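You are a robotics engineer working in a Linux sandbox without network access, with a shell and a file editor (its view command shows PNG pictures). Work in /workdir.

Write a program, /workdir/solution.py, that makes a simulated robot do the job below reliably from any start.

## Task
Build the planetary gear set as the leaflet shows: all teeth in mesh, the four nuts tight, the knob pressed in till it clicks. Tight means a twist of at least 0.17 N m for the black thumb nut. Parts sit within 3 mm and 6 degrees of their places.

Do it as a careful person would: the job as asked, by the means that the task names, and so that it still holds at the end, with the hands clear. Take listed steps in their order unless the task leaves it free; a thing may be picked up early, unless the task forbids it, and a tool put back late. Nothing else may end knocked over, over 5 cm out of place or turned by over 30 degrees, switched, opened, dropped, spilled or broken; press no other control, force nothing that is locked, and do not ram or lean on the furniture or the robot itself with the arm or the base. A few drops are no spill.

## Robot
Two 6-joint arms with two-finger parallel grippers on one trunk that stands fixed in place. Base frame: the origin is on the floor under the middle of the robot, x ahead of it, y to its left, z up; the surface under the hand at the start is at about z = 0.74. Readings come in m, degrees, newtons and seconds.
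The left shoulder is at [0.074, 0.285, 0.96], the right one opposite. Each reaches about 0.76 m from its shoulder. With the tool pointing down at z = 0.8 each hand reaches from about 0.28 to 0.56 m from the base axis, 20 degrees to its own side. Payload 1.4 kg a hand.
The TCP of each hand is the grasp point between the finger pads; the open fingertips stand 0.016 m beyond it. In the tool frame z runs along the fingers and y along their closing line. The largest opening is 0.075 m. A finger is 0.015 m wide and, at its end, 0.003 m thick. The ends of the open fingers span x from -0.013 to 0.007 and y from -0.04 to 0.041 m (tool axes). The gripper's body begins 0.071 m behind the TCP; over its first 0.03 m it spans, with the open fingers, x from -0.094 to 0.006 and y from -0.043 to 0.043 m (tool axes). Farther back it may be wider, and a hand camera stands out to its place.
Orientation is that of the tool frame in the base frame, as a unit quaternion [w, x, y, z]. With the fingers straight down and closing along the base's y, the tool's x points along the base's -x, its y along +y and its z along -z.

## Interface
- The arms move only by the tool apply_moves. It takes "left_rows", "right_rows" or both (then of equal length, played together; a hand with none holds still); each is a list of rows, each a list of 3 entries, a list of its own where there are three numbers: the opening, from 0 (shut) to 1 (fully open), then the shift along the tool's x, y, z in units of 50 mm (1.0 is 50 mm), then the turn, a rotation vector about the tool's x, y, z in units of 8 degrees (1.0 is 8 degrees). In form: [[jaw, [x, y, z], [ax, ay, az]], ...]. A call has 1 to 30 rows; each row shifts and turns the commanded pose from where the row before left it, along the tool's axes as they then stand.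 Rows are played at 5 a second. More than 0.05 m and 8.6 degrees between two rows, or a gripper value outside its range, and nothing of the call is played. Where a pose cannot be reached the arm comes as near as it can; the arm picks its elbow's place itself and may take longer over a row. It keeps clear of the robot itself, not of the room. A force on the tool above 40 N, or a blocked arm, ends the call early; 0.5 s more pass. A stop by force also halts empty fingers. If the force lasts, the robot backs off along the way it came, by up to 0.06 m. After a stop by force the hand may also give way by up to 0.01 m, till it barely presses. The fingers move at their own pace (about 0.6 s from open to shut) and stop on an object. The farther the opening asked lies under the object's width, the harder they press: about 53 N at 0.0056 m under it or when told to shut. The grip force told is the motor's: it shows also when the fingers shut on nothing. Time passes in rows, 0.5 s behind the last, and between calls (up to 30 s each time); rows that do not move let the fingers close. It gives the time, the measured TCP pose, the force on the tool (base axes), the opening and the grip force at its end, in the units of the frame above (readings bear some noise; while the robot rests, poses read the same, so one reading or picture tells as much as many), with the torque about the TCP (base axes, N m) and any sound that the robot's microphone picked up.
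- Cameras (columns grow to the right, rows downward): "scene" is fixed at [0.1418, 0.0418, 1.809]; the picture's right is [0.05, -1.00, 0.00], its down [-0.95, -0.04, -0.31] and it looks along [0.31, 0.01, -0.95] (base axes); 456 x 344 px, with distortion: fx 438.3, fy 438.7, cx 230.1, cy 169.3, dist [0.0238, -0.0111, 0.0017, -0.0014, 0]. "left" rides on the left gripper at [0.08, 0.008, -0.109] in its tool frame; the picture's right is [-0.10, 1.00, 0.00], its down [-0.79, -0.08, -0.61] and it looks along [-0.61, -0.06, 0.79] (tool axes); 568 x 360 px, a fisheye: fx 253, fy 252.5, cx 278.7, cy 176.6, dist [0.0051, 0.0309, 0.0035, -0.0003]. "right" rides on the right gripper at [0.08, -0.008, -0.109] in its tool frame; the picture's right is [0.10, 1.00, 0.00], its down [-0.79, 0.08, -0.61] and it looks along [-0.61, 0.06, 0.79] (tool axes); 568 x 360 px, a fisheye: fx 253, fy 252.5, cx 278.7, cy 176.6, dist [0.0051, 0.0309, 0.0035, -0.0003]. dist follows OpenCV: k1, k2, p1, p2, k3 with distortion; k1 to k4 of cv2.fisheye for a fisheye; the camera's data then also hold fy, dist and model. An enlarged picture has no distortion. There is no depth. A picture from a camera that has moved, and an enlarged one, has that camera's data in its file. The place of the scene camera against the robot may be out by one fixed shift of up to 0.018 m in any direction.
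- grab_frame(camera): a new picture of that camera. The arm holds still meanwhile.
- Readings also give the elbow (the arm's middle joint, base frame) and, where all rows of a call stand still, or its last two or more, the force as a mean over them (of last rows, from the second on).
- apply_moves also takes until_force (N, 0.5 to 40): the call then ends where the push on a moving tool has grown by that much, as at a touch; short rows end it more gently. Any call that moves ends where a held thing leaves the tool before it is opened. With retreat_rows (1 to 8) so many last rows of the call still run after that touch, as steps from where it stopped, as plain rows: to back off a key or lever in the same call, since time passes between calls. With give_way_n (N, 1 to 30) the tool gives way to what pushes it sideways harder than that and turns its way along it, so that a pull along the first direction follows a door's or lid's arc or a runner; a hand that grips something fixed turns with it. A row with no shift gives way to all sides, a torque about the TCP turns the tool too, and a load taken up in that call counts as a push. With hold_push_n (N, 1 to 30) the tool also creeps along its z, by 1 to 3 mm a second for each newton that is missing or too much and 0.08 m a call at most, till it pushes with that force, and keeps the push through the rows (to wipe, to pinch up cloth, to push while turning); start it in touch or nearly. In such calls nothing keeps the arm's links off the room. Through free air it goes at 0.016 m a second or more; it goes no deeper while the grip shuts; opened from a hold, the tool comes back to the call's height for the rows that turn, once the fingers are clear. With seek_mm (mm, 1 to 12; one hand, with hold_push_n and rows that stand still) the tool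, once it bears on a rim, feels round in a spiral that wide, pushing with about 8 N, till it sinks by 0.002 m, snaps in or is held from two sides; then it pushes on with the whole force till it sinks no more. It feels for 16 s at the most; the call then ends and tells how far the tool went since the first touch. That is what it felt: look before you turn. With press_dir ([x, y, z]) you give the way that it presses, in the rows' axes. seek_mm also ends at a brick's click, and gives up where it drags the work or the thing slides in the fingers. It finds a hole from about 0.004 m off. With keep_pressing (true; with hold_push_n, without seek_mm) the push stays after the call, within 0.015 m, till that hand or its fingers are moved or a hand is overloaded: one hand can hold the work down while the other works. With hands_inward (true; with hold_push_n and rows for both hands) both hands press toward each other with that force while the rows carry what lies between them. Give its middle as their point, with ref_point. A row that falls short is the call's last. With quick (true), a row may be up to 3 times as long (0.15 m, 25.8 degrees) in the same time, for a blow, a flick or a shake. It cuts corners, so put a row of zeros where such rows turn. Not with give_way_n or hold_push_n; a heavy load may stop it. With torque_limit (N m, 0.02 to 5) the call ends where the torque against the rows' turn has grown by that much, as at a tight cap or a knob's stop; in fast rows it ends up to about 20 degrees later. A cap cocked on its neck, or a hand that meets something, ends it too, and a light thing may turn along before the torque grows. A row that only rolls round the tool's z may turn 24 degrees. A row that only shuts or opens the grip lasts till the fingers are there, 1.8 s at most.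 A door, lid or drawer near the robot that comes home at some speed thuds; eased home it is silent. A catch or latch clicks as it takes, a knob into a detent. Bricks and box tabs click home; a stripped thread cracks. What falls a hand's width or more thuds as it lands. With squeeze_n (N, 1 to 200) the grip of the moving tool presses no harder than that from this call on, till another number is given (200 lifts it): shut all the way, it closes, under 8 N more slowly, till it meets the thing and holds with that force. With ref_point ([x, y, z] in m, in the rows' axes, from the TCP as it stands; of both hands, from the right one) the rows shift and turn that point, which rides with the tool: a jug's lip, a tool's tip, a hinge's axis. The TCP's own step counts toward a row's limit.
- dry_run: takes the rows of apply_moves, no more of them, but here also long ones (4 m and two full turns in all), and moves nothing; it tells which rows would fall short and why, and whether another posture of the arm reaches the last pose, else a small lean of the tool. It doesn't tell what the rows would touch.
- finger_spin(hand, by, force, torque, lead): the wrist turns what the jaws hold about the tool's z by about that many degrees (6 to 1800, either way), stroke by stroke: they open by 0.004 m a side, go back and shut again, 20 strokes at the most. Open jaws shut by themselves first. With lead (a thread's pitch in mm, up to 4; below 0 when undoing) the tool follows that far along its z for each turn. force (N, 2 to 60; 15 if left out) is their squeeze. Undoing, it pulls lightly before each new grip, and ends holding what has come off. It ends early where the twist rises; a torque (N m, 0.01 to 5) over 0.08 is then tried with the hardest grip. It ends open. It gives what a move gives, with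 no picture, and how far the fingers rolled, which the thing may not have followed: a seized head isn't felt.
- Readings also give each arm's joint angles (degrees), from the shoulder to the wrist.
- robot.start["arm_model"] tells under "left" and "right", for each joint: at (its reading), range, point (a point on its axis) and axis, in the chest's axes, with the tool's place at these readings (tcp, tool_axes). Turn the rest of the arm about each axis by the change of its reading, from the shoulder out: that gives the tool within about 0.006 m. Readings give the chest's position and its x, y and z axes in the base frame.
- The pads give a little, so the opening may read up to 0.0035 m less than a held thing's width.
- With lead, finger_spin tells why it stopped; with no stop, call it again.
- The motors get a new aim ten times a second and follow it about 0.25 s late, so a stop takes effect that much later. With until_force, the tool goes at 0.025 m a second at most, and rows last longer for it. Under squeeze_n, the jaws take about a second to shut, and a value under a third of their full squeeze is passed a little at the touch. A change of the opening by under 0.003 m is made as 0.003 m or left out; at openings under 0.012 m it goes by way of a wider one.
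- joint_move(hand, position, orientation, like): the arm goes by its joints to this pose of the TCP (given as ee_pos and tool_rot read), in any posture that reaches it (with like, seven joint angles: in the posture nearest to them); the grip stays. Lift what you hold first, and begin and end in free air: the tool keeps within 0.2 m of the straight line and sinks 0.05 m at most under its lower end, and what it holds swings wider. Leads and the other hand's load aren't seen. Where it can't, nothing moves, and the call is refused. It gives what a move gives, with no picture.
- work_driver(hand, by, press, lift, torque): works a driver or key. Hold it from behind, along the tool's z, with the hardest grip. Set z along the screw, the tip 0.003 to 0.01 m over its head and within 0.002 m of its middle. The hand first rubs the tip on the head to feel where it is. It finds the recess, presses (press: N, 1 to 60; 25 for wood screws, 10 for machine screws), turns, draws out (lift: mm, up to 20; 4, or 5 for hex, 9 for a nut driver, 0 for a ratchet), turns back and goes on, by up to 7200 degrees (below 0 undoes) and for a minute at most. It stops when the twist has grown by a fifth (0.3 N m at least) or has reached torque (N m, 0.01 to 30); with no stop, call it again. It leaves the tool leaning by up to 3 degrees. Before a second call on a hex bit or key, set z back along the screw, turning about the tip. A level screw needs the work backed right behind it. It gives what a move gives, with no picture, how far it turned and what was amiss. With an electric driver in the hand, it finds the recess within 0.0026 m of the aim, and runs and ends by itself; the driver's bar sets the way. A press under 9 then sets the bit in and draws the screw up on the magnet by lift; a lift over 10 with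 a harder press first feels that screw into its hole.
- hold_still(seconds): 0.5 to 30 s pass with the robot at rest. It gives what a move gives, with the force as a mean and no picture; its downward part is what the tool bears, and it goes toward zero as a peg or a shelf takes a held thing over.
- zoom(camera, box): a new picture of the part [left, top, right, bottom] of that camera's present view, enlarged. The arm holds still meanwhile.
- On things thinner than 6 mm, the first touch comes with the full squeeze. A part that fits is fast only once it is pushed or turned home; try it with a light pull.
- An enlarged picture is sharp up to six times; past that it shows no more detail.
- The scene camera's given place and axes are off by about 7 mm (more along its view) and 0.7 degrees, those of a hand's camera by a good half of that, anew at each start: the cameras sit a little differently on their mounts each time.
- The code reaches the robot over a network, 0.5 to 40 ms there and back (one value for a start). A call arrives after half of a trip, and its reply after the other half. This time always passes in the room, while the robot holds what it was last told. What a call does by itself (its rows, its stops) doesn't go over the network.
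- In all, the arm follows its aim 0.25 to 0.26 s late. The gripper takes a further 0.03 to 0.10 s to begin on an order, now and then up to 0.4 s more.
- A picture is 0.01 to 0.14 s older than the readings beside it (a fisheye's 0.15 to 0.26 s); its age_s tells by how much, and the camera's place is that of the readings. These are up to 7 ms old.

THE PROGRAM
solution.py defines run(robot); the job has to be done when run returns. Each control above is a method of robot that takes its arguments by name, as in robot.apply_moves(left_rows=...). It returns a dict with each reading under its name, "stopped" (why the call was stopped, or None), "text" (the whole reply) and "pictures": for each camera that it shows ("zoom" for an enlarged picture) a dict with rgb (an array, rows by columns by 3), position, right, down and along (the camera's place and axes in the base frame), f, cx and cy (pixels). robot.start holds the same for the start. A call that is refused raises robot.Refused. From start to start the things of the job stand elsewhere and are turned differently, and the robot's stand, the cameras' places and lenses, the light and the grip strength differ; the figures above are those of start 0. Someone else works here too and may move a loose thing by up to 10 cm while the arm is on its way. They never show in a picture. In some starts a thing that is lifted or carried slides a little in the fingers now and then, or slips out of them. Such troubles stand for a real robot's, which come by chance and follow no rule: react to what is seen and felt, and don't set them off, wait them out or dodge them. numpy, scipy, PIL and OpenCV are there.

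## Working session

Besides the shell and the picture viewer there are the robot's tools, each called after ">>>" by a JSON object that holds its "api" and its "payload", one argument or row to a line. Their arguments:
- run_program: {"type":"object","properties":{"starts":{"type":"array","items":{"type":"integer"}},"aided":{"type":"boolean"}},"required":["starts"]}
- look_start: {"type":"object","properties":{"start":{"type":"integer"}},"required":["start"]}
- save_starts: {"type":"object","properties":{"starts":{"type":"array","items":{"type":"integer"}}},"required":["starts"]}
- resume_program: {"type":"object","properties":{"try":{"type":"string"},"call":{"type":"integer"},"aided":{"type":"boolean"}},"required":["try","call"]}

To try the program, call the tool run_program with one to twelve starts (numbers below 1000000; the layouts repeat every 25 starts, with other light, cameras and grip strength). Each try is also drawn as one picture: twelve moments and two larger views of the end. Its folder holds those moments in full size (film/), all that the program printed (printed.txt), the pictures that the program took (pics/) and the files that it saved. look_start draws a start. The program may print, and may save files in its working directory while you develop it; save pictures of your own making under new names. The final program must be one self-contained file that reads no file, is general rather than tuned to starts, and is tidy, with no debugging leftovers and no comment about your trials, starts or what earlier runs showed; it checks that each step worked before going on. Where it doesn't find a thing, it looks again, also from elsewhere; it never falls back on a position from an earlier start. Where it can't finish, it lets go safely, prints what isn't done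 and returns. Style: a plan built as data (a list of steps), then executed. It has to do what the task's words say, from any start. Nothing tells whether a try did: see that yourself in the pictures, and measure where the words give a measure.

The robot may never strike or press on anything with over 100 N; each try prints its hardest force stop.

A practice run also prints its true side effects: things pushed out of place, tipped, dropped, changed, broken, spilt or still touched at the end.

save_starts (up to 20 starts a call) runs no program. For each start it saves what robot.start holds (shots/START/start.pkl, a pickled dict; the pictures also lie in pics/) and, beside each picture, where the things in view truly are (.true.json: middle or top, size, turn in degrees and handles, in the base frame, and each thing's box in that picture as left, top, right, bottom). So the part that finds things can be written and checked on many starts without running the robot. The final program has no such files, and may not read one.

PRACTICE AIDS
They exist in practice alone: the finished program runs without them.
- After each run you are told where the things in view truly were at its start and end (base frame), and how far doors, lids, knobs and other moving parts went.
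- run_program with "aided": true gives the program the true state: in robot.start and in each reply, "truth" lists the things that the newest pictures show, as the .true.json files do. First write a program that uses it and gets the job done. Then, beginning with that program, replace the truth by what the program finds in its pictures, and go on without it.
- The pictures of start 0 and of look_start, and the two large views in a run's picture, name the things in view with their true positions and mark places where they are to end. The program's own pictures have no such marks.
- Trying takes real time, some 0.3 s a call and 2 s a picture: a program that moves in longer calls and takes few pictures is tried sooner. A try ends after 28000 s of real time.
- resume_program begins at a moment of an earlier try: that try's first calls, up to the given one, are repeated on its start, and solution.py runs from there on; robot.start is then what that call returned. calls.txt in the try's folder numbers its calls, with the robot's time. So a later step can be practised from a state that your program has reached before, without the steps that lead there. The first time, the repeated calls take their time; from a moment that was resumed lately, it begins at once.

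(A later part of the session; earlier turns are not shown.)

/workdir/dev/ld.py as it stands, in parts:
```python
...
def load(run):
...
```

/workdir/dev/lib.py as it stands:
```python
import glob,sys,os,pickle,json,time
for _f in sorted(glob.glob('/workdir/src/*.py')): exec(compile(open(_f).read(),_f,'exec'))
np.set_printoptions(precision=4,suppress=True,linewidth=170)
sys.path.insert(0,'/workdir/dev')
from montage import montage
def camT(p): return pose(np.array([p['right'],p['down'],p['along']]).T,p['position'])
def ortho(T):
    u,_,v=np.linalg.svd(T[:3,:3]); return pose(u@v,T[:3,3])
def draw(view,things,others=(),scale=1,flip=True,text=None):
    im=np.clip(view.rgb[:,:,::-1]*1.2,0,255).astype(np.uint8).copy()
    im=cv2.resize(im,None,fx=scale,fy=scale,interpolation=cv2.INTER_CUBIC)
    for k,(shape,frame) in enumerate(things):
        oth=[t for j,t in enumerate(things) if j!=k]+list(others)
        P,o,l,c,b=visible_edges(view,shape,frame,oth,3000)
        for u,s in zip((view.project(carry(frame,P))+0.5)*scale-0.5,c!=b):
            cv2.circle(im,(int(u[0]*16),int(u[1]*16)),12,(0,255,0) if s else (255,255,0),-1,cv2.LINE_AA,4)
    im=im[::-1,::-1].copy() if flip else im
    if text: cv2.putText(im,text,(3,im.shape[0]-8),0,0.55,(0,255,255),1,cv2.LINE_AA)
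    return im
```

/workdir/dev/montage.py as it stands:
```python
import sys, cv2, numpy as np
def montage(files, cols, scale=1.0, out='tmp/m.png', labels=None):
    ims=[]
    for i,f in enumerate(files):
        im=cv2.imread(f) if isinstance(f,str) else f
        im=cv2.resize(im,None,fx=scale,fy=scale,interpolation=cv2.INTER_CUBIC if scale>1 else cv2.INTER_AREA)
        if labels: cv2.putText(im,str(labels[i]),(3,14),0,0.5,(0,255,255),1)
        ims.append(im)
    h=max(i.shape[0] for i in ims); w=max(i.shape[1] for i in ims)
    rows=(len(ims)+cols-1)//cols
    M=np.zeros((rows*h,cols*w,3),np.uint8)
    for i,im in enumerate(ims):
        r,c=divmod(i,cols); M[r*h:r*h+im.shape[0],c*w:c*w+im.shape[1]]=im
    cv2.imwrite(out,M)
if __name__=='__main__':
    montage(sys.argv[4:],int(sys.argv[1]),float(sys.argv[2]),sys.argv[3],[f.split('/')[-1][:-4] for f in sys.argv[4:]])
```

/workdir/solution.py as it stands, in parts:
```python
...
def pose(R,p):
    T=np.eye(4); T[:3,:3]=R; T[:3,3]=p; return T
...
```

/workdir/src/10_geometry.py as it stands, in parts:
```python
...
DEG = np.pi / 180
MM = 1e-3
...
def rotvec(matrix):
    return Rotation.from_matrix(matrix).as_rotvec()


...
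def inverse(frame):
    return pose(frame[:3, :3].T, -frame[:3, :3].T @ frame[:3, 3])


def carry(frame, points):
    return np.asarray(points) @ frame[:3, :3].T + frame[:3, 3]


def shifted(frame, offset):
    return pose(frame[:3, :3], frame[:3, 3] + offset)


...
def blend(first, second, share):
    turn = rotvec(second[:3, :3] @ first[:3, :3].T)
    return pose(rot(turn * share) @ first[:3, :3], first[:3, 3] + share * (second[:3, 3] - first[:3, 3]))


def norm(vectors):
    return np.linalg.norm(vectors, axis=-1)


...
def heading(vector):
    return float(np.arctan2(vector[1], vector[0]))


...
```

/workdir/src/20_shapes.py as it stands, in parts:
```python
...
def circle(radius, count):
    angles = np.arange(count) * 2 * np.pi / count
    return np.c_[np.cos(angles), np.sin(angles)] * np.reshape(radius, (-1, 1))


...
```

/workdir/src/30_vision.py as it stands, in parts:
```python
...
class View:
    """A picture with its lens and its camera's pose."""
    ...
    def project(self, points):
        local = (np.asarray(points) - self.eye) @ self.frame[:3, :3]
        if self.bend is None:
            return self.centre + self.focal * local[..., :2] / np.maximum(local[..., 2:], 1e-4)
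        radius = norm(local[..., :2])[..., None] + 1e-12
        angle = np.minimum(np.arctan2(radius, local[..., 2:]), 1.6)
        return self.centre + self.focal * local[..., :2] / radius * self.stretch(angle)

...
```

```bash
cd /workdir && cat > src/40_arm.py <<'EOF'
# ---------------------------------------------------------------- the arms

SHOULDERS = {"left": np.array([0.06, 0.3, 0.96]), "right": np.array([0.06, -0.3, 0.96])}
JOINT_LOW = np.array([-120, -70, 26, -82, -80, -110]) * DEG
JOINT_HIGH = np.array([120, 110, 165, 82, 80, 110]) * DEG
STIFFNESS = np.array([80.0, 80, 80, 10, 10, 10])
DEAD_BAND = np.array([0.2, 0.65, 0.45, 0.35, 0.3, 0.3]) * DEG
SLIP = np.array([0.07, 0.15, 0.15, 0.1, 0.08, 0.08]) * DEG
JOINT_SETS = [np.flatnonzero([k >> j & 1 for j in range(6)]) for k in range(1, 64)]
FULL_OPENING = 75 * MM
POINTING_DOWN = np.diag([-1.0, 1.0, -1.0])


def links(side, angles):
    """The tool's pose, and a point and the axis of each joint."""
    first = pose(rz(angles[0]), SHOULDERS[side])
    second = first @ pose(ry(angles[1]), [0.02, 0, 0])
    third = second @ pose(ry(angles[2] - np.pi / 2), [0, 0, 0.264])
    fourth = third @ pose(ry(angles[3]), [0.245, 0, 0.06])
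    fifth = fourth @ pose(rz(-angles[4]), [0.074, 0, 0])
    tool = fifth @ pose(rx(angles[5])) @ pose(ry(np.pi / 2), [0.1663, 0, -0.044])
    points = np.array([frame[:3, 3] for frame in (first, second, third, fourth, fifth, fifth)])
    return tool, points, np.array([UP, second[:3, 1], third[:3, 1], fourth[:3, 1], -fifth[:3, 2], fifth[:3, 0]])


def joint_angles(side, tool):
    """The angles that give a tool pose; where it is too far, those of the stretched arm."""
    wrist = carry(tool, [-0.044, 0, -0.1663]) - SHOULDERS[side]
    turn = heading(wrist)
    axes = rz(-turn) @ tool[:3, :3]
    sway, pitch = -np.arcsin(np.clip(axes[1, 2], -1, 1)), np.arctan2(-axes[2, 2], axes[0, 2])
    out, up = np.hypot(*wrist[:2]) - 0.02 - 0.074 * np.cos(pitch), wrist[2] + 0.074 * np.sin(pitch)
    span = np.hypot(out, up)
    lift = np.arctan2(out, up) - np.arccos(np.clip((0.264 ** 2 + span ** 2 - 0.245 ** 2 - 0.06 ** 2) / (0.528 * span), -1, 1))
    forearm = np.arctan2(0.264 * np.cos(lift) - up, out - 0.264 * np.sin(lift)) + np.arctan2(0.06, 0.245)
    roll = (ry(pitch) @ rz(-sway)).T @ axes @ ry(-np.pi / 2)
    return np.array([turn, lift, forearm - lift + np.pi / 2, pitch - forearm, sway, np.arctan2(roll[2, 1], roll[1, 1])])


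def joint_rates(side, angles, point):
    """How a point that rides with the tool shifts and turns with each joint."""
    _, points, axes = links(side, angles)
    return np.hstack([np.cross(axes, point - points), axes]).T


def aimed(position, facing=0.0, lean=0.0):
    """A tool pose that points down, with the camera behind it as seen along facing, and leans that way."""
    return pose(rz(facing) @ ry(-lean) @ POINTING_DOWN, position)


def camera_pose(picture):
    left, _, right = np.linalg.svd(np.array([picture["right"], picture["down"], picture["along"]]).T)
    return pose(left @ right, picture["position"])


class Arm:
    """One arm, driven in true poses: it allows for its joints' offsets and for their friction."""

    def __init__(self, robot, side):
        self.robot, self.side, self.sign = robot, side, 1 if side == "left" else -1
        self.offsets, self.sag, self.trend = np.zeros(6), np.zeros(6), np.zeros(6)
        self.held = None
        self.take(robot.start)
        self.opening = self.width
        self.command = self.aim = self.angles
        self.lens = robot.grab_frame(camera=side)["pictures"][side]
        self.mount = self.given_mount = inverse(links(side, self.angles)[0]) @ camera_pose(self.lens)

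    def take(self, reply):
        w, x, y, z = reply[f"{self.side}_tool_rot"]
        self.angles = joint_angles(self.side, pose(Rotation.from_quat([x, y, z, w]).as_matrix(), reply[f"{self.side}_ee_pos"]))
        self.width, self.reply = reply[f"{self.side}_grip_width"], reply
        return reply

    def tool_at(self, angles):
        return links(self.side, angles + self.offsets)[0]

    @property
    def tool(self):
        return self.tool_at(self.angles)

    @property
    def goal(self):
        return self.tool_at(self.aim)

    def solve(self, tool):
        return joint_angles(self.side, tool) - self.offsets

    def leeway(self, tool):
        """How far the joints are from their limits in that pose; below 0 it is out of reach."""
        angles = self.solve(tool)
        return float(np.minimum(angles - JOINT_LOW, JOINT_HIGH - angles).min())

    def play(self, commands, rest=0, **options):
        """Sends commanded joint angles as rows."""
        jaw = float(np.clip(self.opening / FULL_OPENING, 0, 1))
        rows, here = [], links(self.side, self.command)[0]
        for command in commands:
            there = links(self.side, command)[0]
            step = inverse(here) @ there
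            turn = rotvec(step[:3, :3])
            count = int(max(norm(step[:3, 3]) / 0.048, norm(turn) / (8.3 * DEG))) + 1
            rows += [[jaw, (rot(turn * k / count).T @ step[:3, 3] / count / 0.05).tolist(), (turn / count / (8 * DEG)).tolist()]
                     for k in range(count)]
            here, self.command = there, command
        rows += [[jaw, [0, 0, 0], [0, 0, 0]]] * rest
        for first in range(0, len(rows), 30):
            if self.take(self.robot.apply_moves(**{f"{self.side}_rows": rows[first:first + 30]}, **options))["stopped"]:
                self.rebase()
                return False
        return True

    def rebase(self):
        """After a stop or a move that the robot steered itself, goes on from where the arm is."""
        self.aim, self.command, self.trend = self.angles, self.angles + self.sag, np.zeros(6)

    def lead(self, angles, load=None):
        """The command that brings the joints to these angles, against their friction and a load."""
        self.trend = np.clip(self.trend + (angles - self.aim) / (0.15 * DEG), -1, 1)
        self.aim = angles
        return angles + self.sag + DEAD_BAND * self.trend + (0 if load is None else load / STIFFNESS)

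    def line(self, target, pace):
        start = self.goal
        turn = norm(rotvec(start[:3, :3].T @ target[:3, :3]))
        count = int(max(norm(target[:3, 3] - start[:3, 3]), turn * 0.27) / pace) + 1
        return [self.lead(self.solve(blend(start, target, (k + 1) / count))) for k in range(count)]

    def glide(self, *targets, pace=0.03, rest=0, **options):
        """Moves in straight lines, by pace metres a row."""
        return self.play([command for target in targets for command in self.line(target, pace)], rest, **options)

    def settle(self, target, point=None, tolerance=0.5 * MM, tries=6):
        """Nudges the joints that help most until a point of the tool is where the target pose has it."""
        point = np.zeros(3) if point is None else point
        scale = np.array([1, 1, 0.5, 0.06, 0.06, 0.05])
        for attempt in range(tries + 1):
            tool = self.tool
            miss = scale * np.r_[carry(target, point) - carry(tool, point), rotvec(target[:3, :3] @ tool[:3, :3].T)]
            if norm(miss) < tolerance * (1 + 0.1 * attempt) or attempt == tries:
                break
            rates = scale[:, None] * joint_rates(self.side, self.angles + self.offsets, carry(tool, point))
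            options = []
            for joints in JOINT_SETS:
                change = np.zeros(6)
                change[joints] = np.linalg.lstsq(rates[:, joints], miss, rcond=None)[0]
                options.append((norm(rates @ change - miss) ** 2 + ((rates[:, joints] * SLIP[joints]) ** 2).sum(), tuple(change)))
            change = np.array(min(options)[1])
            way, lag = np.sign(change), self.command - self.angles - self.sag
            lag = np.where(way == 0, np.clip(lag, -0.7 * DEAD_BAND, 0.7 * DEAD_BAND), way * np.maximum(way * lag, 0.9 * DEAD_BAND))
            self.aim, self.trend = self.angles + change, np.clip(lag / DEAD_BAND, -1, 1)
            self.play([self.aim + self.sag + lag], rest=1)
        return norm(miss)

    def set_opening(self, opening, rest=1, **options):
        self.opening = opening
        return self.play([], rest, **options)

    def view(self, picture):
        given = camera_pose(picture) @ inverse(self.given_mount)
        angles = joint_angles(self.side, given)
        view = View(picture, self.tool_at(angles) @ self.mount)
        view.angles = angles
        return view

    def glance(self):
        return self.view(self.robot.grab_frame(camera=self.side)["pictures"][self.side])

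    def zoom(self, points, margin=1.2):
        """An enlarged picture of the place where these points are, or None if that is out of view."""
        pixels = View(self.lens, self.tool @ self.mount).project(points)
        low, high, bounds = pixels.min(0), pixels.max(0), np.array(self.lens["rgb"].shape[1::-1])
        half = np.clip((high - low).max() * margin / 2, 40, bounds.min() / 2)
        if ((low + high) / 2 < 0).any() or ((low + high) / 2 > bounds).any():
            return None
        middle = np.clip((low + high) / 2, half, bounds - half)
        box = np.r_[middle - half, middle + half].round().astype(int).tolist()
        return self.view(self.robot.zoom(camera=self.side, box=box)["pictures"]["zoom"])


EOF
cat > dev/harness.py <<'EOF'


# ======== dev harness (not part of the final program)
import pickle as _pickle, time as _time, traceback as _tb
np.set_printoptions(precision=4, suppress=True, linewidth=190)


class Recorder:
    def __init__(self, robot):
        self._robot, self.start, self.Refused = robot, robot.start, robot.Refused
        self.log = [("start", {}, self._strip(robot.start))]

    def _strip(self, r):
        r = dict(r)
        r["pictures"] = {c: {k: v for k, v in p.items() if k != "rgb"} for c, p in r.get("pictures", {}).items()}
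        return r

    def __getattr__(self, name):
        def call(**kw):
            r = getattr(self._robot, name)(**kw)
            self.log.append((name, kw, self._strip(r)))
            return r
        return call


_main = globals().get("experiment") or run


def run(robot):
    rec = Recorder(robot)
    t0, c0 = _time.time(), _time.process_time()
    try:
        _main(rec)
    except BaseException:
        print(_tb.format_exc()[-1500:])
    finally:
        _pickle.dump(rec.log, open("log.pkl", "wb"))
        print("calls", len(rec.log), "wall", round(_time.time() - t0), "cpu", round(_time.process_time() - c0))
EOF
cat > dev/build.py <<'EOF'
"""build.py final | build.py dev [experiment.py]"""
import glob,sys
text=''.join(open(f).read() for f in sorted(glob.glob('/workdir/src/*.py')))
if sys.argv[1]!='final':
    for f in sys.argv[2:]: text+='\n\n'+open(f).read()
    text+=open('/workdir/dev/harness.py').read()
compile(text,'solution.py','exec')
open('/workdir/solution.py','w').write(text.rstrip()+'\n')
EOF
mkdir -p exp && cat > exp/e1.py <<'EOF'
def experiment(robot):
    rng=np.random.default_rng(1); out=[]
    arms=[Arm(robot,s) for s in SHOULDERS]
    for a in arms:
        a.glide(aimed([0.30,0.27*a.sign,0.97]),rest=1)
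    for a in arms:
        a.glide(aimed([0.30,0.22*a.sign,0.93],0,-15*DEG),rest=2)
        for w in (0.075,0.04,0.015,0.0):
            a.set_opening(w,rest=4)
            a.zoom(carry(a.tool,[[0,w/2+0.012,0.016],[0,-w/2-0.012,0.016],[0,0,-0.03]]),1.15)
        a.set_opening(0.03)
    for a in arms:
        res=[]
        for k in range(14):
            T=aimed([0.34+rng.uniform(-.04,.04),a.sign*0.05+rng.uniform(-.04,.04),0.85],-a.sign*45*DEG+rng.uniform(-1,1),rng.uniform(0,0.3))
            a.glide(shifted(T,[0,0,0.03]))
            a.glide(T,pace=0.01,rest=1)
            e0=(a.tool[:3,3]-T[:3,3])/MM; lag=(a.command-a.angles)/DEG; tr=a.trend.copy(); n=len(robot.log)
            m=a.settle(T); n=len(robot.log)-n
            e1=(a.tool[:3,3]-T[:3,3])/MM; r1=rotvec(a.tool[:3,:3]@T[:3,:3].T)/DEG
            ds=[]
            for d in (0.005,0.01,0.02):
                a.glide(shifted(T,[0,0,-d]),pace=0.004); ds.append((a.tool[:3,3]-T[:3,3]+[0,0,d])/MM)
            res.append((e0,lag,tr,n,e1,r1,ds))
        out.append(res)
        E0,L,TR,N,E1,R1,DS=(np.array(x) for x in zip(*res))
        print(a.side,'open rms',np.sqrt((E0**2).mean(0)).round(2),'n',N,'settled',np.sqrt((E1**2).mean(0)).round(2),np.sqrt((R1**2).mean(0)).round(2),'descent',np.sqrt((DS**2).mean(0)).round(1).tolist())
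        print('  lag-model mean',(L-TR*DEAD_BAND/DEG).mean(0).round(2),'sd',(L-TR*DEAD_BAND/DEG).std(0).round(2))
        a.glide(aimed([0.30,0.27*a.sign,0.97]))
    _pickle.dump(out,open('res.pkl','wb'))
EOF
python dev/build.py dev exp/e1.py
```

```text
(no output)
```

>>> {"api": "run_program", "payload": {
  "starts": [0,1,2,3]
}}

```text
start 0: the program ran to its end; ended at 300 s after 281 calls; force stops 0; side effects: none; picture: runs/009_start0/film.png
truly, at the start (base frame, m): gear base middle [0.513, -0.01, 0.769], turned -9.0 degrees; ring gear middle [0.421, 0.398, 0.754], turned -142.0 degrees; sun gear middle [0.508, 0.169, 0.758], turned 133.0 degrees; cross bridge middle [0.527, 0.249, 0.751], turned 91.0 degrees; brass bushing middle [0.497, -0.128, 0.759], turned 106.0 degrees; planet gear middle [0.555, -0.162, 0.758], turned -90.0 degrees; brass bushing middle [0.598, -0.144, 0.753], turned 33.0 degrees; planet gear middle [0.582, -0.223, 0.758], turned -21.0 degrees; brass bushing middle [0.524, -0.392, 0.759], turned -174.0 degrees; planet gear middle [0.586, -0.298, 0.758], turned -154.0 degrees; brass bushing middle [0.479, -0.219, 0.759], turned 120.0 degrees; planet gear middle [0.569, -0.369, 0.758], turned 11.0 degrees; black thumb nut middle [0.459, -0.157, 0.753], turned 65.0 degrees; black thumb nut middle [0.444, -0.276, 0.753], turned 93.0 degrees; black thumb nut middle [0.497, -0.271, 0.753], turned -51.0 degrees; black thumb nut middle [0.481, -0.429, 0.75], turned 123.0 degrees
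truly, at the end (base frame, m): gear base middle [0.513, -0.01, 0.769], turned -9.0 degrees; ring gear middle [0.421, 0.398, 0.754], turned -142.0 degrees; sun gear middle [0.508, 0.169, 0.758], turned 133.0 degrees; cross bridge middle [0.527, 0.249, 0.751], turned 91.0 degrees; brass bushing middle [0.497, -0.128, 0.759], turned 106.0 degrees; planet gear middle [0.555, -0.162, 0.758], turned -90.0 degrees; brass bushing middle [0.598, -0.144, 0.753], turned 33.0 degrees; planet gear middle [0.582, -0.223, 0.758], turned -21.0 degrees; brass bushing middle [0.524, -0.392, 0.759], turned -174.0 degrees; planet gear middle [0.586, -0.298, 0.758], turned -154.0 degrees; brass bushing middle [0.479, -0.219, 0.759], turned 120.0 degrees; planet gear middle [0.569, -0.369, 0.758], turned 11.0 degrees; black thumb nut middle [0.459, -0.157, 0.753], turned 65.0 degrees; black thumb nut middle [0.444, -0.276, 0.753], turned 93.0 degrees; black thumb nut middle [0.497, -0.271, 0.753], turned -51.0 degrees; black thumb nut middle [0.481, -0.429, 0.75], turned 123.0 degrees
left open rms [0.78 0.95 0.94] n [5 1 6 3 3 2 2 6 6 0 4 6 5 6] settled [0.54 0.58 0.82] [0.41 0.34 0.13] descent [[0.7, 0.7, 0.9], [0.7, 0.6, 1.0], [0.6, 0.6, 0.9]]
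  lag-model mean [ 0.   -0.03 -0.16  0.08  0.04 -0.04] sd [0.12 0.18 0.27 0.21 0.08 0.16]
right open rms [0.87 0.96 0.86] n [2 6 6 2 1 6 6 4 1 6 3 6 5 6] settled [0.74 0.48 0.78] [0.17 0.3  0.19] descent [[0.6, 0.6, 1.1], [0.7, 0.6, 1.1], [0.8, 0.4, 0.7]]
  lag-model mean [ 0.05 -0.18  0.11 -0.1   0.07  0.08] sd [0.15 0.18 0.2  0.13 0.16 0.13]
calls 282 wall 227 cpu 1

start 1: the program ran to its end; ended at 303 s after 280 calls; force stops 0; side effects: none; picture: runs/009_start1/film.png
truly, at the start (base frame, m): gear base middle [0.525, 0.148, 0.769], turned 57.0 degrees; ring gear middle [0.503, 0.563, 0.754], turned 79.0 degrees; sun gear middle [0.456, 0.337, 0.758], turned 1.0 degrees; cross bridge middle [0.507, 0.42, 0.751], turned -9.0 degrees; brass bushing middle [0.475, -0.085, 0.759], turned -56.0 degrees; planet gear middle [0.596, -0.013, 0.757], turned -91.0 degrees; brass bushing middle [0.505, 0.019, 0.759], turned 21.0 degrees; planet gear middle [0.527, -0.085, 0.758], turned 100.0 degrees; brass bushing middle [0.523, -0.037, 0.759], turned -113.0 degrees; planet gear middle [0.533, -0.226, 0.758], turned 22.0 degrees; brass bushing middle [0.547, -0.278, 0.753], turned 10.0 degrees; planet gear middle [0.441, -0.21, 0.758], turned -137.0 degrees; black thumb nut middle [0.597, -0.23, 0.75], turned 156.0 degrees; black thumb nut middle [0.449, -0.05, 0.753], turned 93.0 degrees; black thumb nut middle [0.418, -0.279, 0.75], turned -159.0 degrees; black thumb nut middle [0.459, -0.144, 0.753], turned 96.0 degrees
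truly, at the end (base frame, m): gear base middle [0.525, 0.148, 0.769], turned 57.0 degrees; ring gear middle [0.503, 0.563, 0.754], turned 79.0 degrees; sun gear middle [0.456, 0.337, 0.758], turned 1.0 degrees; cross bridge middle [0.507, 0.42, 0.751], turned -9.0 degrees; brass bushing middle [0.475, -0.085, 0.759], turned -56.0 degrees; planet gear middle [0.596, -0.013, 0.757], turned -91.0 degrees; brass bushing middle [0.505, 0.019, 0.759], turned 21.0 degrees; planet gear middle [0.527, -0.085, 0.758], turned 100.0 degrees; brass bushing middle [0.523, -0.037, 0.759], turned -113.0 degrees; planet gear middle [0.533, -0.226, 0.758], turned 22.0 degrees; brass bushing middle [0.547, -0.278, 0.753], turned 10.0 degrees; planet gear middle [0.441, -0.21, 0.758], turned -137.0 degrees; black thumb nut middle [0.597, -0.23, 0.75], turned 156.0 degrees; black thumb nut middle [0.449, -0.05, 0.753], turned 93.0 degrees; black thumb nut middle [0.418, -0.279, 0.75], turned -159.0 degrees; black thumb nut middle [0.459, -0.144, 0.753], turned 96.0 degrees
left open rms [0.52 0.93 1.41] n [5 4 5 2 3 6 5 6 5 4 6 6 2 3] settled [0.39 0.44 0.73] [0.3  0.19 0.19] descent [[0.6, 0.6, 1.6], [0.5, 0.6, 1.5], [0.6, 0.7, 1.5]]
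  lag-model mean [-0.01 -0.14 -0.13  0.12  0.16  0.08] sd [0.09 0.11 0.2  0.22 0.19 0.12]
right open rms [1.03 0.67 0.99] n [6 5 6 6 0 4 3 2 5 2 6 0 6 1] settled [0.25 0.28 0.74] [0.17 0.32 0.12] descent [[1.0, 0.8, 1.5], [1.2, 0.7, 1.4], [0.9, 0.3, 0.9]]
  lag-model mean [-0.09  0.   -0.23  0.14 -0.06 -0.  ] sd [0.11 0.14 0.19 0.17 0.16 0.16]
calls 281 wall 230 cpu 1

start 2: the program ran to its end; ended at 340 s after 310 calls; force stops 0; side effects: none; picture: runs/009_start2/film.png
truly, at the start (base frame, m): gear base middle [0.484, 0.109, 0.769], turned -88.0 degrees; ring gear middle [0.481, 0.494, 0.754], turned -33.0 degrees; sun gear middle [0.439, 0.279, 0.758], turned 105.0 degrees; cross bridge middle [0.575, 0.303, 0.751], turned -154.0 degrees; brass bushing middle [0.431, -0.111, 0.759], turned 156.0 degrees; planet gear middle [0.532, -0.021, 0.758], turned -1.0 degrees; brass bushing middle [0.492, -0.305, 0.759], turned -74.0 degrees; planet gear middle [0.512, -0.1, 0.758], turned -78.0 degrees; brass bushing middle [0.428, -0.158, 0.759], turned -79.0 degrees; planet gear middle [0.555, -0.206, 0.758], turned -68.0 degrees; brass bushing middle [0.491, -0.278, 0.759], turned -90.0 degrees; planet gear middle [0.545, -0.311, 0.758], turned 118.0 degrees; black thumb nut middle [0.565, -0.07, 0.753], turned -143.0 degrees; black thumb nut middle [0.434, -0.041, 0.753], turned -70.0 degrees; black thumb nut middle [0.442, -0.231, 0.753], turned -145.0 degrees; black thumb nut middle [0.451, -0.284, 0.753], turned 86.0 degrees
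truly, at the end (base frame, m): gear base middle [0.484, 0.109, 0.769], turned -88.0 degrees; ring gear middle [0.481, 0.494, 0.754], turned -33.0 degrees; sun gear middle [0.439, 0.279, 0.758], turned 105.0 degrees; cross bridge middle [0.575, 0.303, 0.751], turned -154.0 degrees; brass bushing middle [0.431, -0.111, 0.759], turned 156.0 degrees; planet gear middle [0.532, -0.021, 0.758], turned -1.0 degrees; brass bushing middle [0.492, -0.305, 0.759], turned -74.0 degrees; planet gear middle [0.512, -0.1, 0.758], turned -78.0 degrees; brass bushing middle [0.428, -0.158, 0.759], turned -79.0 degrees; planet gear middle [0.555, -0.206, 0.758], turned -68.0 degrees; brass bushing middle [0.491, -0.278, 0.759], turned -90.0 degrees; planet gear middle [0.545, -0.311, 0.758], turned 118.0 degrees; black thumb nut middle [0.565, -0.07, 0.753], turned -143.0 degrees; black thumb nut middle [0.434, -0.041, 0.753], turned -70.0 degrees; black thumb nut middle [0.442, -0.231, 0.753], turned -145.0 degrees; black thumb nut middle [0.451, -0.284, 0.753], turned 86.0 degrees
left open rms [0.94 1.1  1.62] n [3 6 6 3 6 6 6 2 5 6 6 6 6 6] settled [0.6  0.71 0.68] [0.52 0.39 0.2 ] descent [[1.3, 1.3, 1.2], [1.0, 1.1, 1.5], [1.0, 0.9, 1.3]]
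  lag-model mean [-0.06  0.05 -0.44  0.4  -0.02  0.02] sd [0.1  0.18 0.22 0.19 0.14 0.18]
right open rms [1.24 1.04 0.93] n [6 6 2 1 6 5 6 6 4 6 6 5 6 6] settled [0.61 0.65 0.49] [0.27 0.23 0.15] descent [[1.0, 0.5, 1.1], [0.6, 0.7, 0.8], [0.5, 0.7, 0.7]]
  lag-model mean [ 0.03  0.06 -0.25  0.06  0.02  0.09] sd [0.14 0.24 0.34 0.25 0.17 0.14]
calls 311 wall 255 cpu 1

start 3: the program ran to its end; ended at 321 s after 301 calls; force stops 0; side effects: none; picture: runs/009_start3/film.png
truly, at the start (base frame, m): gear base middle [0.485, 0.043, 0.769], turned -86.0 degrees; ring gear middle [0.509, 0.467, 0.754], turned 128.0 degrees; sun gear middle [0.439, 0.21, 0.758], turned -88.0 degrees; cross bridge middle [0.56, 0.263, 0.751], turned 162.0 degrees; brass bushing middle [0.517, -0.356, 0.759], turned 3.0 degrees; planet gear middle [0.566, -0.073, 0.758], turned -179.0 degrees; brass bushing middle [0.609, -0.292, 0.746], turned 89.0 degrees; planet gear middle [0.538, -0.18, 0.758], turned -12.0 degrees; brass bushing middle [0.521, -0.308, 0.759], turned -91.0 degrees; planet gear middle [0.426, -0.18, 0.758], turned 47.0 degrees; brass bushing middle [0.461, -0.291, 0.759], turned -153.0 degrees; planet gear middle [0.577, -0.349, 0.758], turned -39.0 degrees; black thumb nut middle [0.432, -0.079, 0.753], turned -44.0 degrees; black thumb nut middle [0.477, -0.346, 0.753], turned 64.0 degrees; black thumb nut middle [0.482, -0.197, 0.753], turned 83.0 degrees; black thumb nut middle [0.433, -0.328, 0.753], turned -90.0 degrees
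truly, at the end (base frame, m): gear base middle [0.485, 0.043, 0.769], turned -86.0 degrees; ring gear middle [0.509, 0.467, 0.754], turned 128.0 degrees; sun gear middle [0.439, 0.21, 0.758], turned -88.0 degrees; cross bridge middle [0.56, 0.263, 0.751], turned 162.0 degrees; brass bushing middle [0.517, -0.356, 0.759], turned 3.0 degrees; planet gear middle [0.566, -0.073, 0.758], turned -179.0 degrees; brass bushing middle [0.609, -0.292, 0.746], turned 89.0 degrees; planet gear middle [0.538, -0.18, 0.758], turned -12.0 degrees; brass bushing middle [0.521, -0.308, 0.759], turned -91.0 degrees; planet gear middle [0.426, -0.18, 0.758], turned 47.0 degrees; brass bushing middle [0.461, -0.291, 0.759], turned -153.0 degrees; planet gear middle [0.577, -0.349, 0.758], turned -39.0 degrees; black thumb nut middle [0.432, -0.079, 0.753], turned -44.0 degrees; black thumb nut middle [0.477, -0.346, 0.753], turned 64.0 degrees; black thumb nut middle [0.482, -0.197, 0.753], turned 83.0 degrees; black thumb nut middle [0.433, -0.328, 0.753], turned -90.0 degrees
left open rms [1.05 0.93 1.05] n [3 6 5 3 6 1 6 5 4 6 6 6 6 6] settled [0.56 0.35 0.69] [0.38 0.35 0.17] descent [[1.1, 1.1, 1.4], [0.9, 0.6, 1.1], [1.0, 0.7, 0.9]]
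  lag-model mean [ 0.03  0.09 -0.37  0.21  0.    0.  ] sd [0.09 0.13 0.18 0.17 0.13 0.13]
right open rms [0.84 0.77 0.95] n [6 5 6 3 5 6 2 6 6 6 6 3 6 0] settled [0.67 0.47 0.94] [0.28 0.33 0.19] descent [[0.9, 0.8, 0.9], [0.7, 0.7, 0.8], [1.0, 0.6, 0.7]]
  lag-model mean [-0.02  0.05 -0.29  0.17 -0.01  0.07] sd [0.09 0.14 0.18 0.15 0.13 0.1 ]
calls 302 wall 246 cpu 1
```

```bash
cd /workdir
cat > dev/rec.py <<'EOF'
from lib import *
def load_log(run):
    """log entries (name, kw, reply) with rgb put back into the pictures"""
    log=pickle.load(open(run+'/log.pkl','rb'))
    fs=sorted(f for f in glob.glob(run+'/pics/*.png') if not os.path.basename(f).startswith('000_'))
    fs.sort(key=lambda f:int(os.path.basename(f).split('_')[0])); k=0
    for name,kw,r in log[1:]:
        for c,p in r['pictures'].items():
            p['file']=fs[k]; k+=1
    return log
def rgb(p):
    p=dict(p); p['rgb']=cv2.imread(p['file'])[:,:,::-1].copy(); return p
def read_pose(r,side):
    w,x,y,z=r[side+'_tool_rot']; return pose(Rotation.from_quat([x,y,z,w]).as_matrix(),r[side+'_ee_pos'])
def commands(log,side):
    C=read_pose(log[0][2],side); out=[]
    for name,kw,r in log[1:]:
        if name=='apply_moves' and side+'_rows' in kw:
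            for j,p,t in kw[side+'_rows']: C=C@pose(rot(np.array(t)*8*DEG),np.array(p)*0.05)
            out.append((kw[side+'_rows'],joint_angles(side,C),joint_angles(side,read_pose(r,side)),r))
    return out
EOF
cd dev && OMP_NUM_THREADS=1 python - <<'EOF'
from rec import *
import matplotlib; matplotlib.use('Agg')
import matplotlib.pyplot as plt
EOF
OMP_NUM_THREADS=1 python - <<'EOF'
from rec import *
im=np.full((700,1500,3),255,np.uint8)
cols=[(255,0,0),(0,160,0),(0,0,255),(0,160,200),(200,0,200),(0,0,0),(120,120,0),(100,100,100)]
for k in range(4):
  log=load_log(f'/workdir/runs/009_start{k}')
  for si,side in enumerate(SHOULDERS):
    cs=commands(log,side)
    for a,b in zip(cs,cs[1:]):
        if len(b[0])==2 and np.abs(b[0][0][1]).sum()>0 and np.abs(b[0][1][1]).sum()==0:
            for j in range(6):
                x=(b[1][j]-a[2][j])/DEG; y=(b[2][j]-a[2][j])/DEG
                cv2.circle(im,(int(250+500*(j%3)+x*150),int(175+350*(j//3)-y*150)),2,cols[2*k+si],-1)
for j in range(6):
    cx,cy=250+500*(j%3),175+350*(j//3)
    for t in np.arange(-1.5,1.6,0.5):
        cv2.line(im,(int(cx+t*150),cy-160),(int(cx+t*150),cy+160),(200,200,200)); 
        if abs(t)<1.1: cv2.line(im,(cx-230,int(cy+t*150)),(cx+230,int(cy+t*150)),(200,200,200))
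cv2.imwrite('/workdir/tmp/m.png',im)
EOF
```

```text
Traceback (most recent call last):
  File "<stdin>", line 2, in <module>
ModuleNotFoundError: No module named 'matplotlib'
```

View /workdir/tmp/m.png

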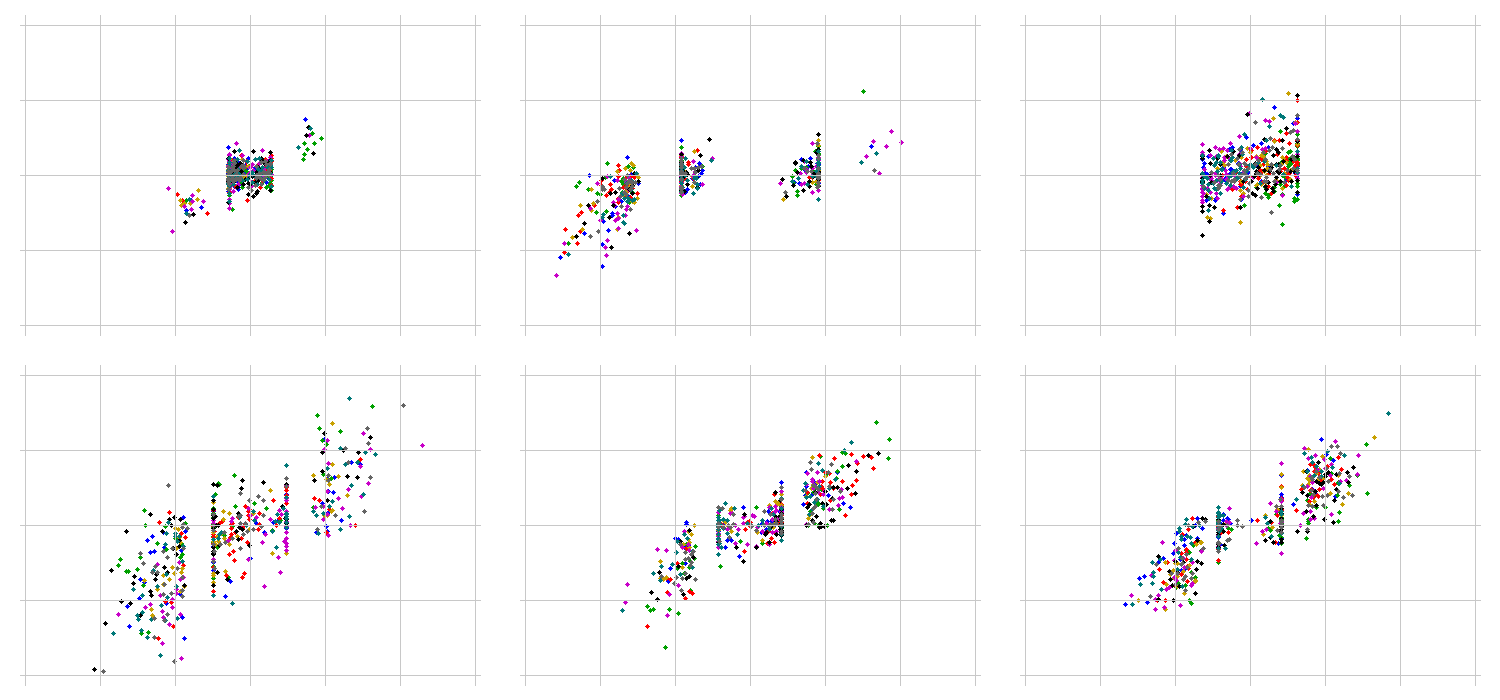

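```bash
cd /workdir/dev && OMP_NUM_THREADS=1 python - <<'EOF'
from rec import *
def jr(r,side):
    a=np.array(r[side+'_joint angles'])[[0,1,3,4,5,6]]-[0,0,0,0,90,0]
    return a*([-1,1,1,1,-1,-1] if side=='left' else 1)*DEG
for k in (0,2):
  log=load_log(f'/workdir/runs/009_start{k}')
  for side in SHOULDERS:
    E=[];still=[]
    for n,kw,r in log[1:]:
        if n!='apply_moves': continue
        T=read_pose(r,side); F=links(side,jr(r,side))[0]
        if side+'_rows' in kw: E.append(np.r_[(T[:3,3]-F[:3,3])/MM,rotvec(T[:3,:3]@F[:3,:3].T)/DEG,(joint_angles(side,T)-jr(r,side))/DEG])
        else: still.append(np.r_[T[:3,3]/MM,joint_angles(side,T)/DEG,jr(r,side)/DEG,np.array(r['chest position'])/MM])
    E=np.array(E); print(side,'mean',E.mean(0).round(2),'\n   sd',E.std(0).round(3))
    S=np.array(still); S=S[-60:] if side=='left' else S[30:90]; print('   still sd',S.std(0).round(3))
EOF
```

```text
left mean [ 0.01  0.    0.   -0.01 -0.    0.    0.   -0.    0.01 -0.01  0.   -0.  ] 
   sd [0.232 0.241 0.203 0.06  0.056 0.061 0.039 0.056 0.074 0.073 0.051 0.056]
   still sd [0.059 0.093 0.207 0.024 0.042 0.029 0.037 0.004 0.034 0.    0.    0.049 0.    0.    0.    0.    0.    0.   ]
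right mean [ 0.    0.02 -0.02 -0.    0.   -0.   -0.    0.01 -0.01  0.   -0.   -0.  ] 
   sd [0.222 0.234 0.232 0.059 0.063 0.059 0.04  0.058 0.081 0.078 0.057 0.053]
   still sd [0.111 0.299 0.042 0.041 0.074 0.087 0.061 0.022 0.037 0.047 0.056 0.049 0.03  0.03  0.046 0.    0.    0.   ]
left mean [ 0.01  0.    0.04  0.    0.01 -0.    0.    0.   -0.01  0.01  0.    0.01] 
   sd [0.222 0.252 0.236 0.06  0.066 0.065 0.037 0.059 0.075 0.072 0.057 0.057]
   still sd [0.076 0.042 0.106 0.009 0.017 0.01  0.023 0.    0.009 0.022 0.041 0.04  0.022 0.    0.    0.    0.    0.   ]
right mean [ 0.01 -0.   -0.01  0.    0.    0.   -0.    0.   -0.   -0.    0.   -0.  ] 
   sd [0.256 0.245 0.245 0.057 0.06  0.062 0.042 0.053 0.08  0.07  0.055 0.056]
   still sd [0.037 0.061 0.032 0.04  0.013 0.018 0.018 0.049 0.033 0.042 0.    0.    0.    0.    0.    0.    0.    0.   ]
```

```bash
cd /workdir && python - <<'EOF'
s=open('src/40_arm.py').read()
old=s[s.index("    def take(self, reply):"):s.index("    def tool_at")]
new='''    def take(self, reply):
        """Notes a reply's readings; the rounded pose and joint angles together are finer than either."""
        w, x, y, z = reply[f"{self.side}_tool_rot"]
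        read = pose(Rotation.from_quat([x, y, z, w]).as_matrix(), reply[f"{self.side}_ee_pos"])
        angles = (np.array(reply[f"{self.side}_joint angles"])[[0, 1, 3, 4, 5, 6]] - [0, 0, 0, 0, 90, 0]) * DEG
        angles *= [-self.sign, 1, 1, 1, -self.sign, -self.sign]
        tool = links(self.side, angles)[0]
        weights = np.repeat([1 / (0.06 * MM), 1 / (0.06 * DEG)], 3) * 0.03 * DEG
        rates = weights[:, None] * joint_rates(self.side, angles, tool[:3, 3])
        self.angles = angles + np.linalg.solve(rates.T @ rates + np.eye(6), rates.T @ (weights * difference(read, tool)))
        self.width, self.reply = reply[f"{self.side}_grip_width"], reply
        return reply

'''
s=s.replace(old,new)
s=s.replace('''            miss = scale * np.r_[carry(target, point) - carry(tool, point), rotvec(target[:3, :3] @ tool[:3, :3].T)]
''','''            miss = scale * difference(target, tool, point)
''').replace("        point = np.zeros(3) if point is None else point\n","").replace("def settle(self, target, point=None, tolerance=0.5 * MM, tries=6):","def settle(self, target, point=(0, 0, 0), tolerance=0.6 * MM, tries=4):")
open('src/40_arm.py','w').write(s)
s=open('src/10_geometry.py').read()
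s=s.replace('''def norm(vectors):''','''def difference(first, second, point=(0, 0, 0)):
    """The shift of a point of the second frame, and the turn, that take it to the first."""
    return np.r_[carry(first, point) - carry(second, point), rotvec(first[:3, :3] @ second[:3, :3].T)]


def norm(vectors):''')
open('src/10_geometry.py','w').write(s)
EOF
cd dev && OMP_NUM_THREADS=1 python - <<'EOF'
from rec import *
ims=[]
for k in (0,1):
    log=load_log(f'/workdir/runs/009_start{k}')
    ims+=[np.clip(255*(cv2.imread(r['pictures']['zoom']['file'])/255.)**0.7,0,255).astype(np.uint8) for n,kw,r in log if n=='zoom'][4*k:4*k+4]
montage(ims,4,0.7,'/workdir/tmp/m.png')
EOF
```

```text
(no output)
```

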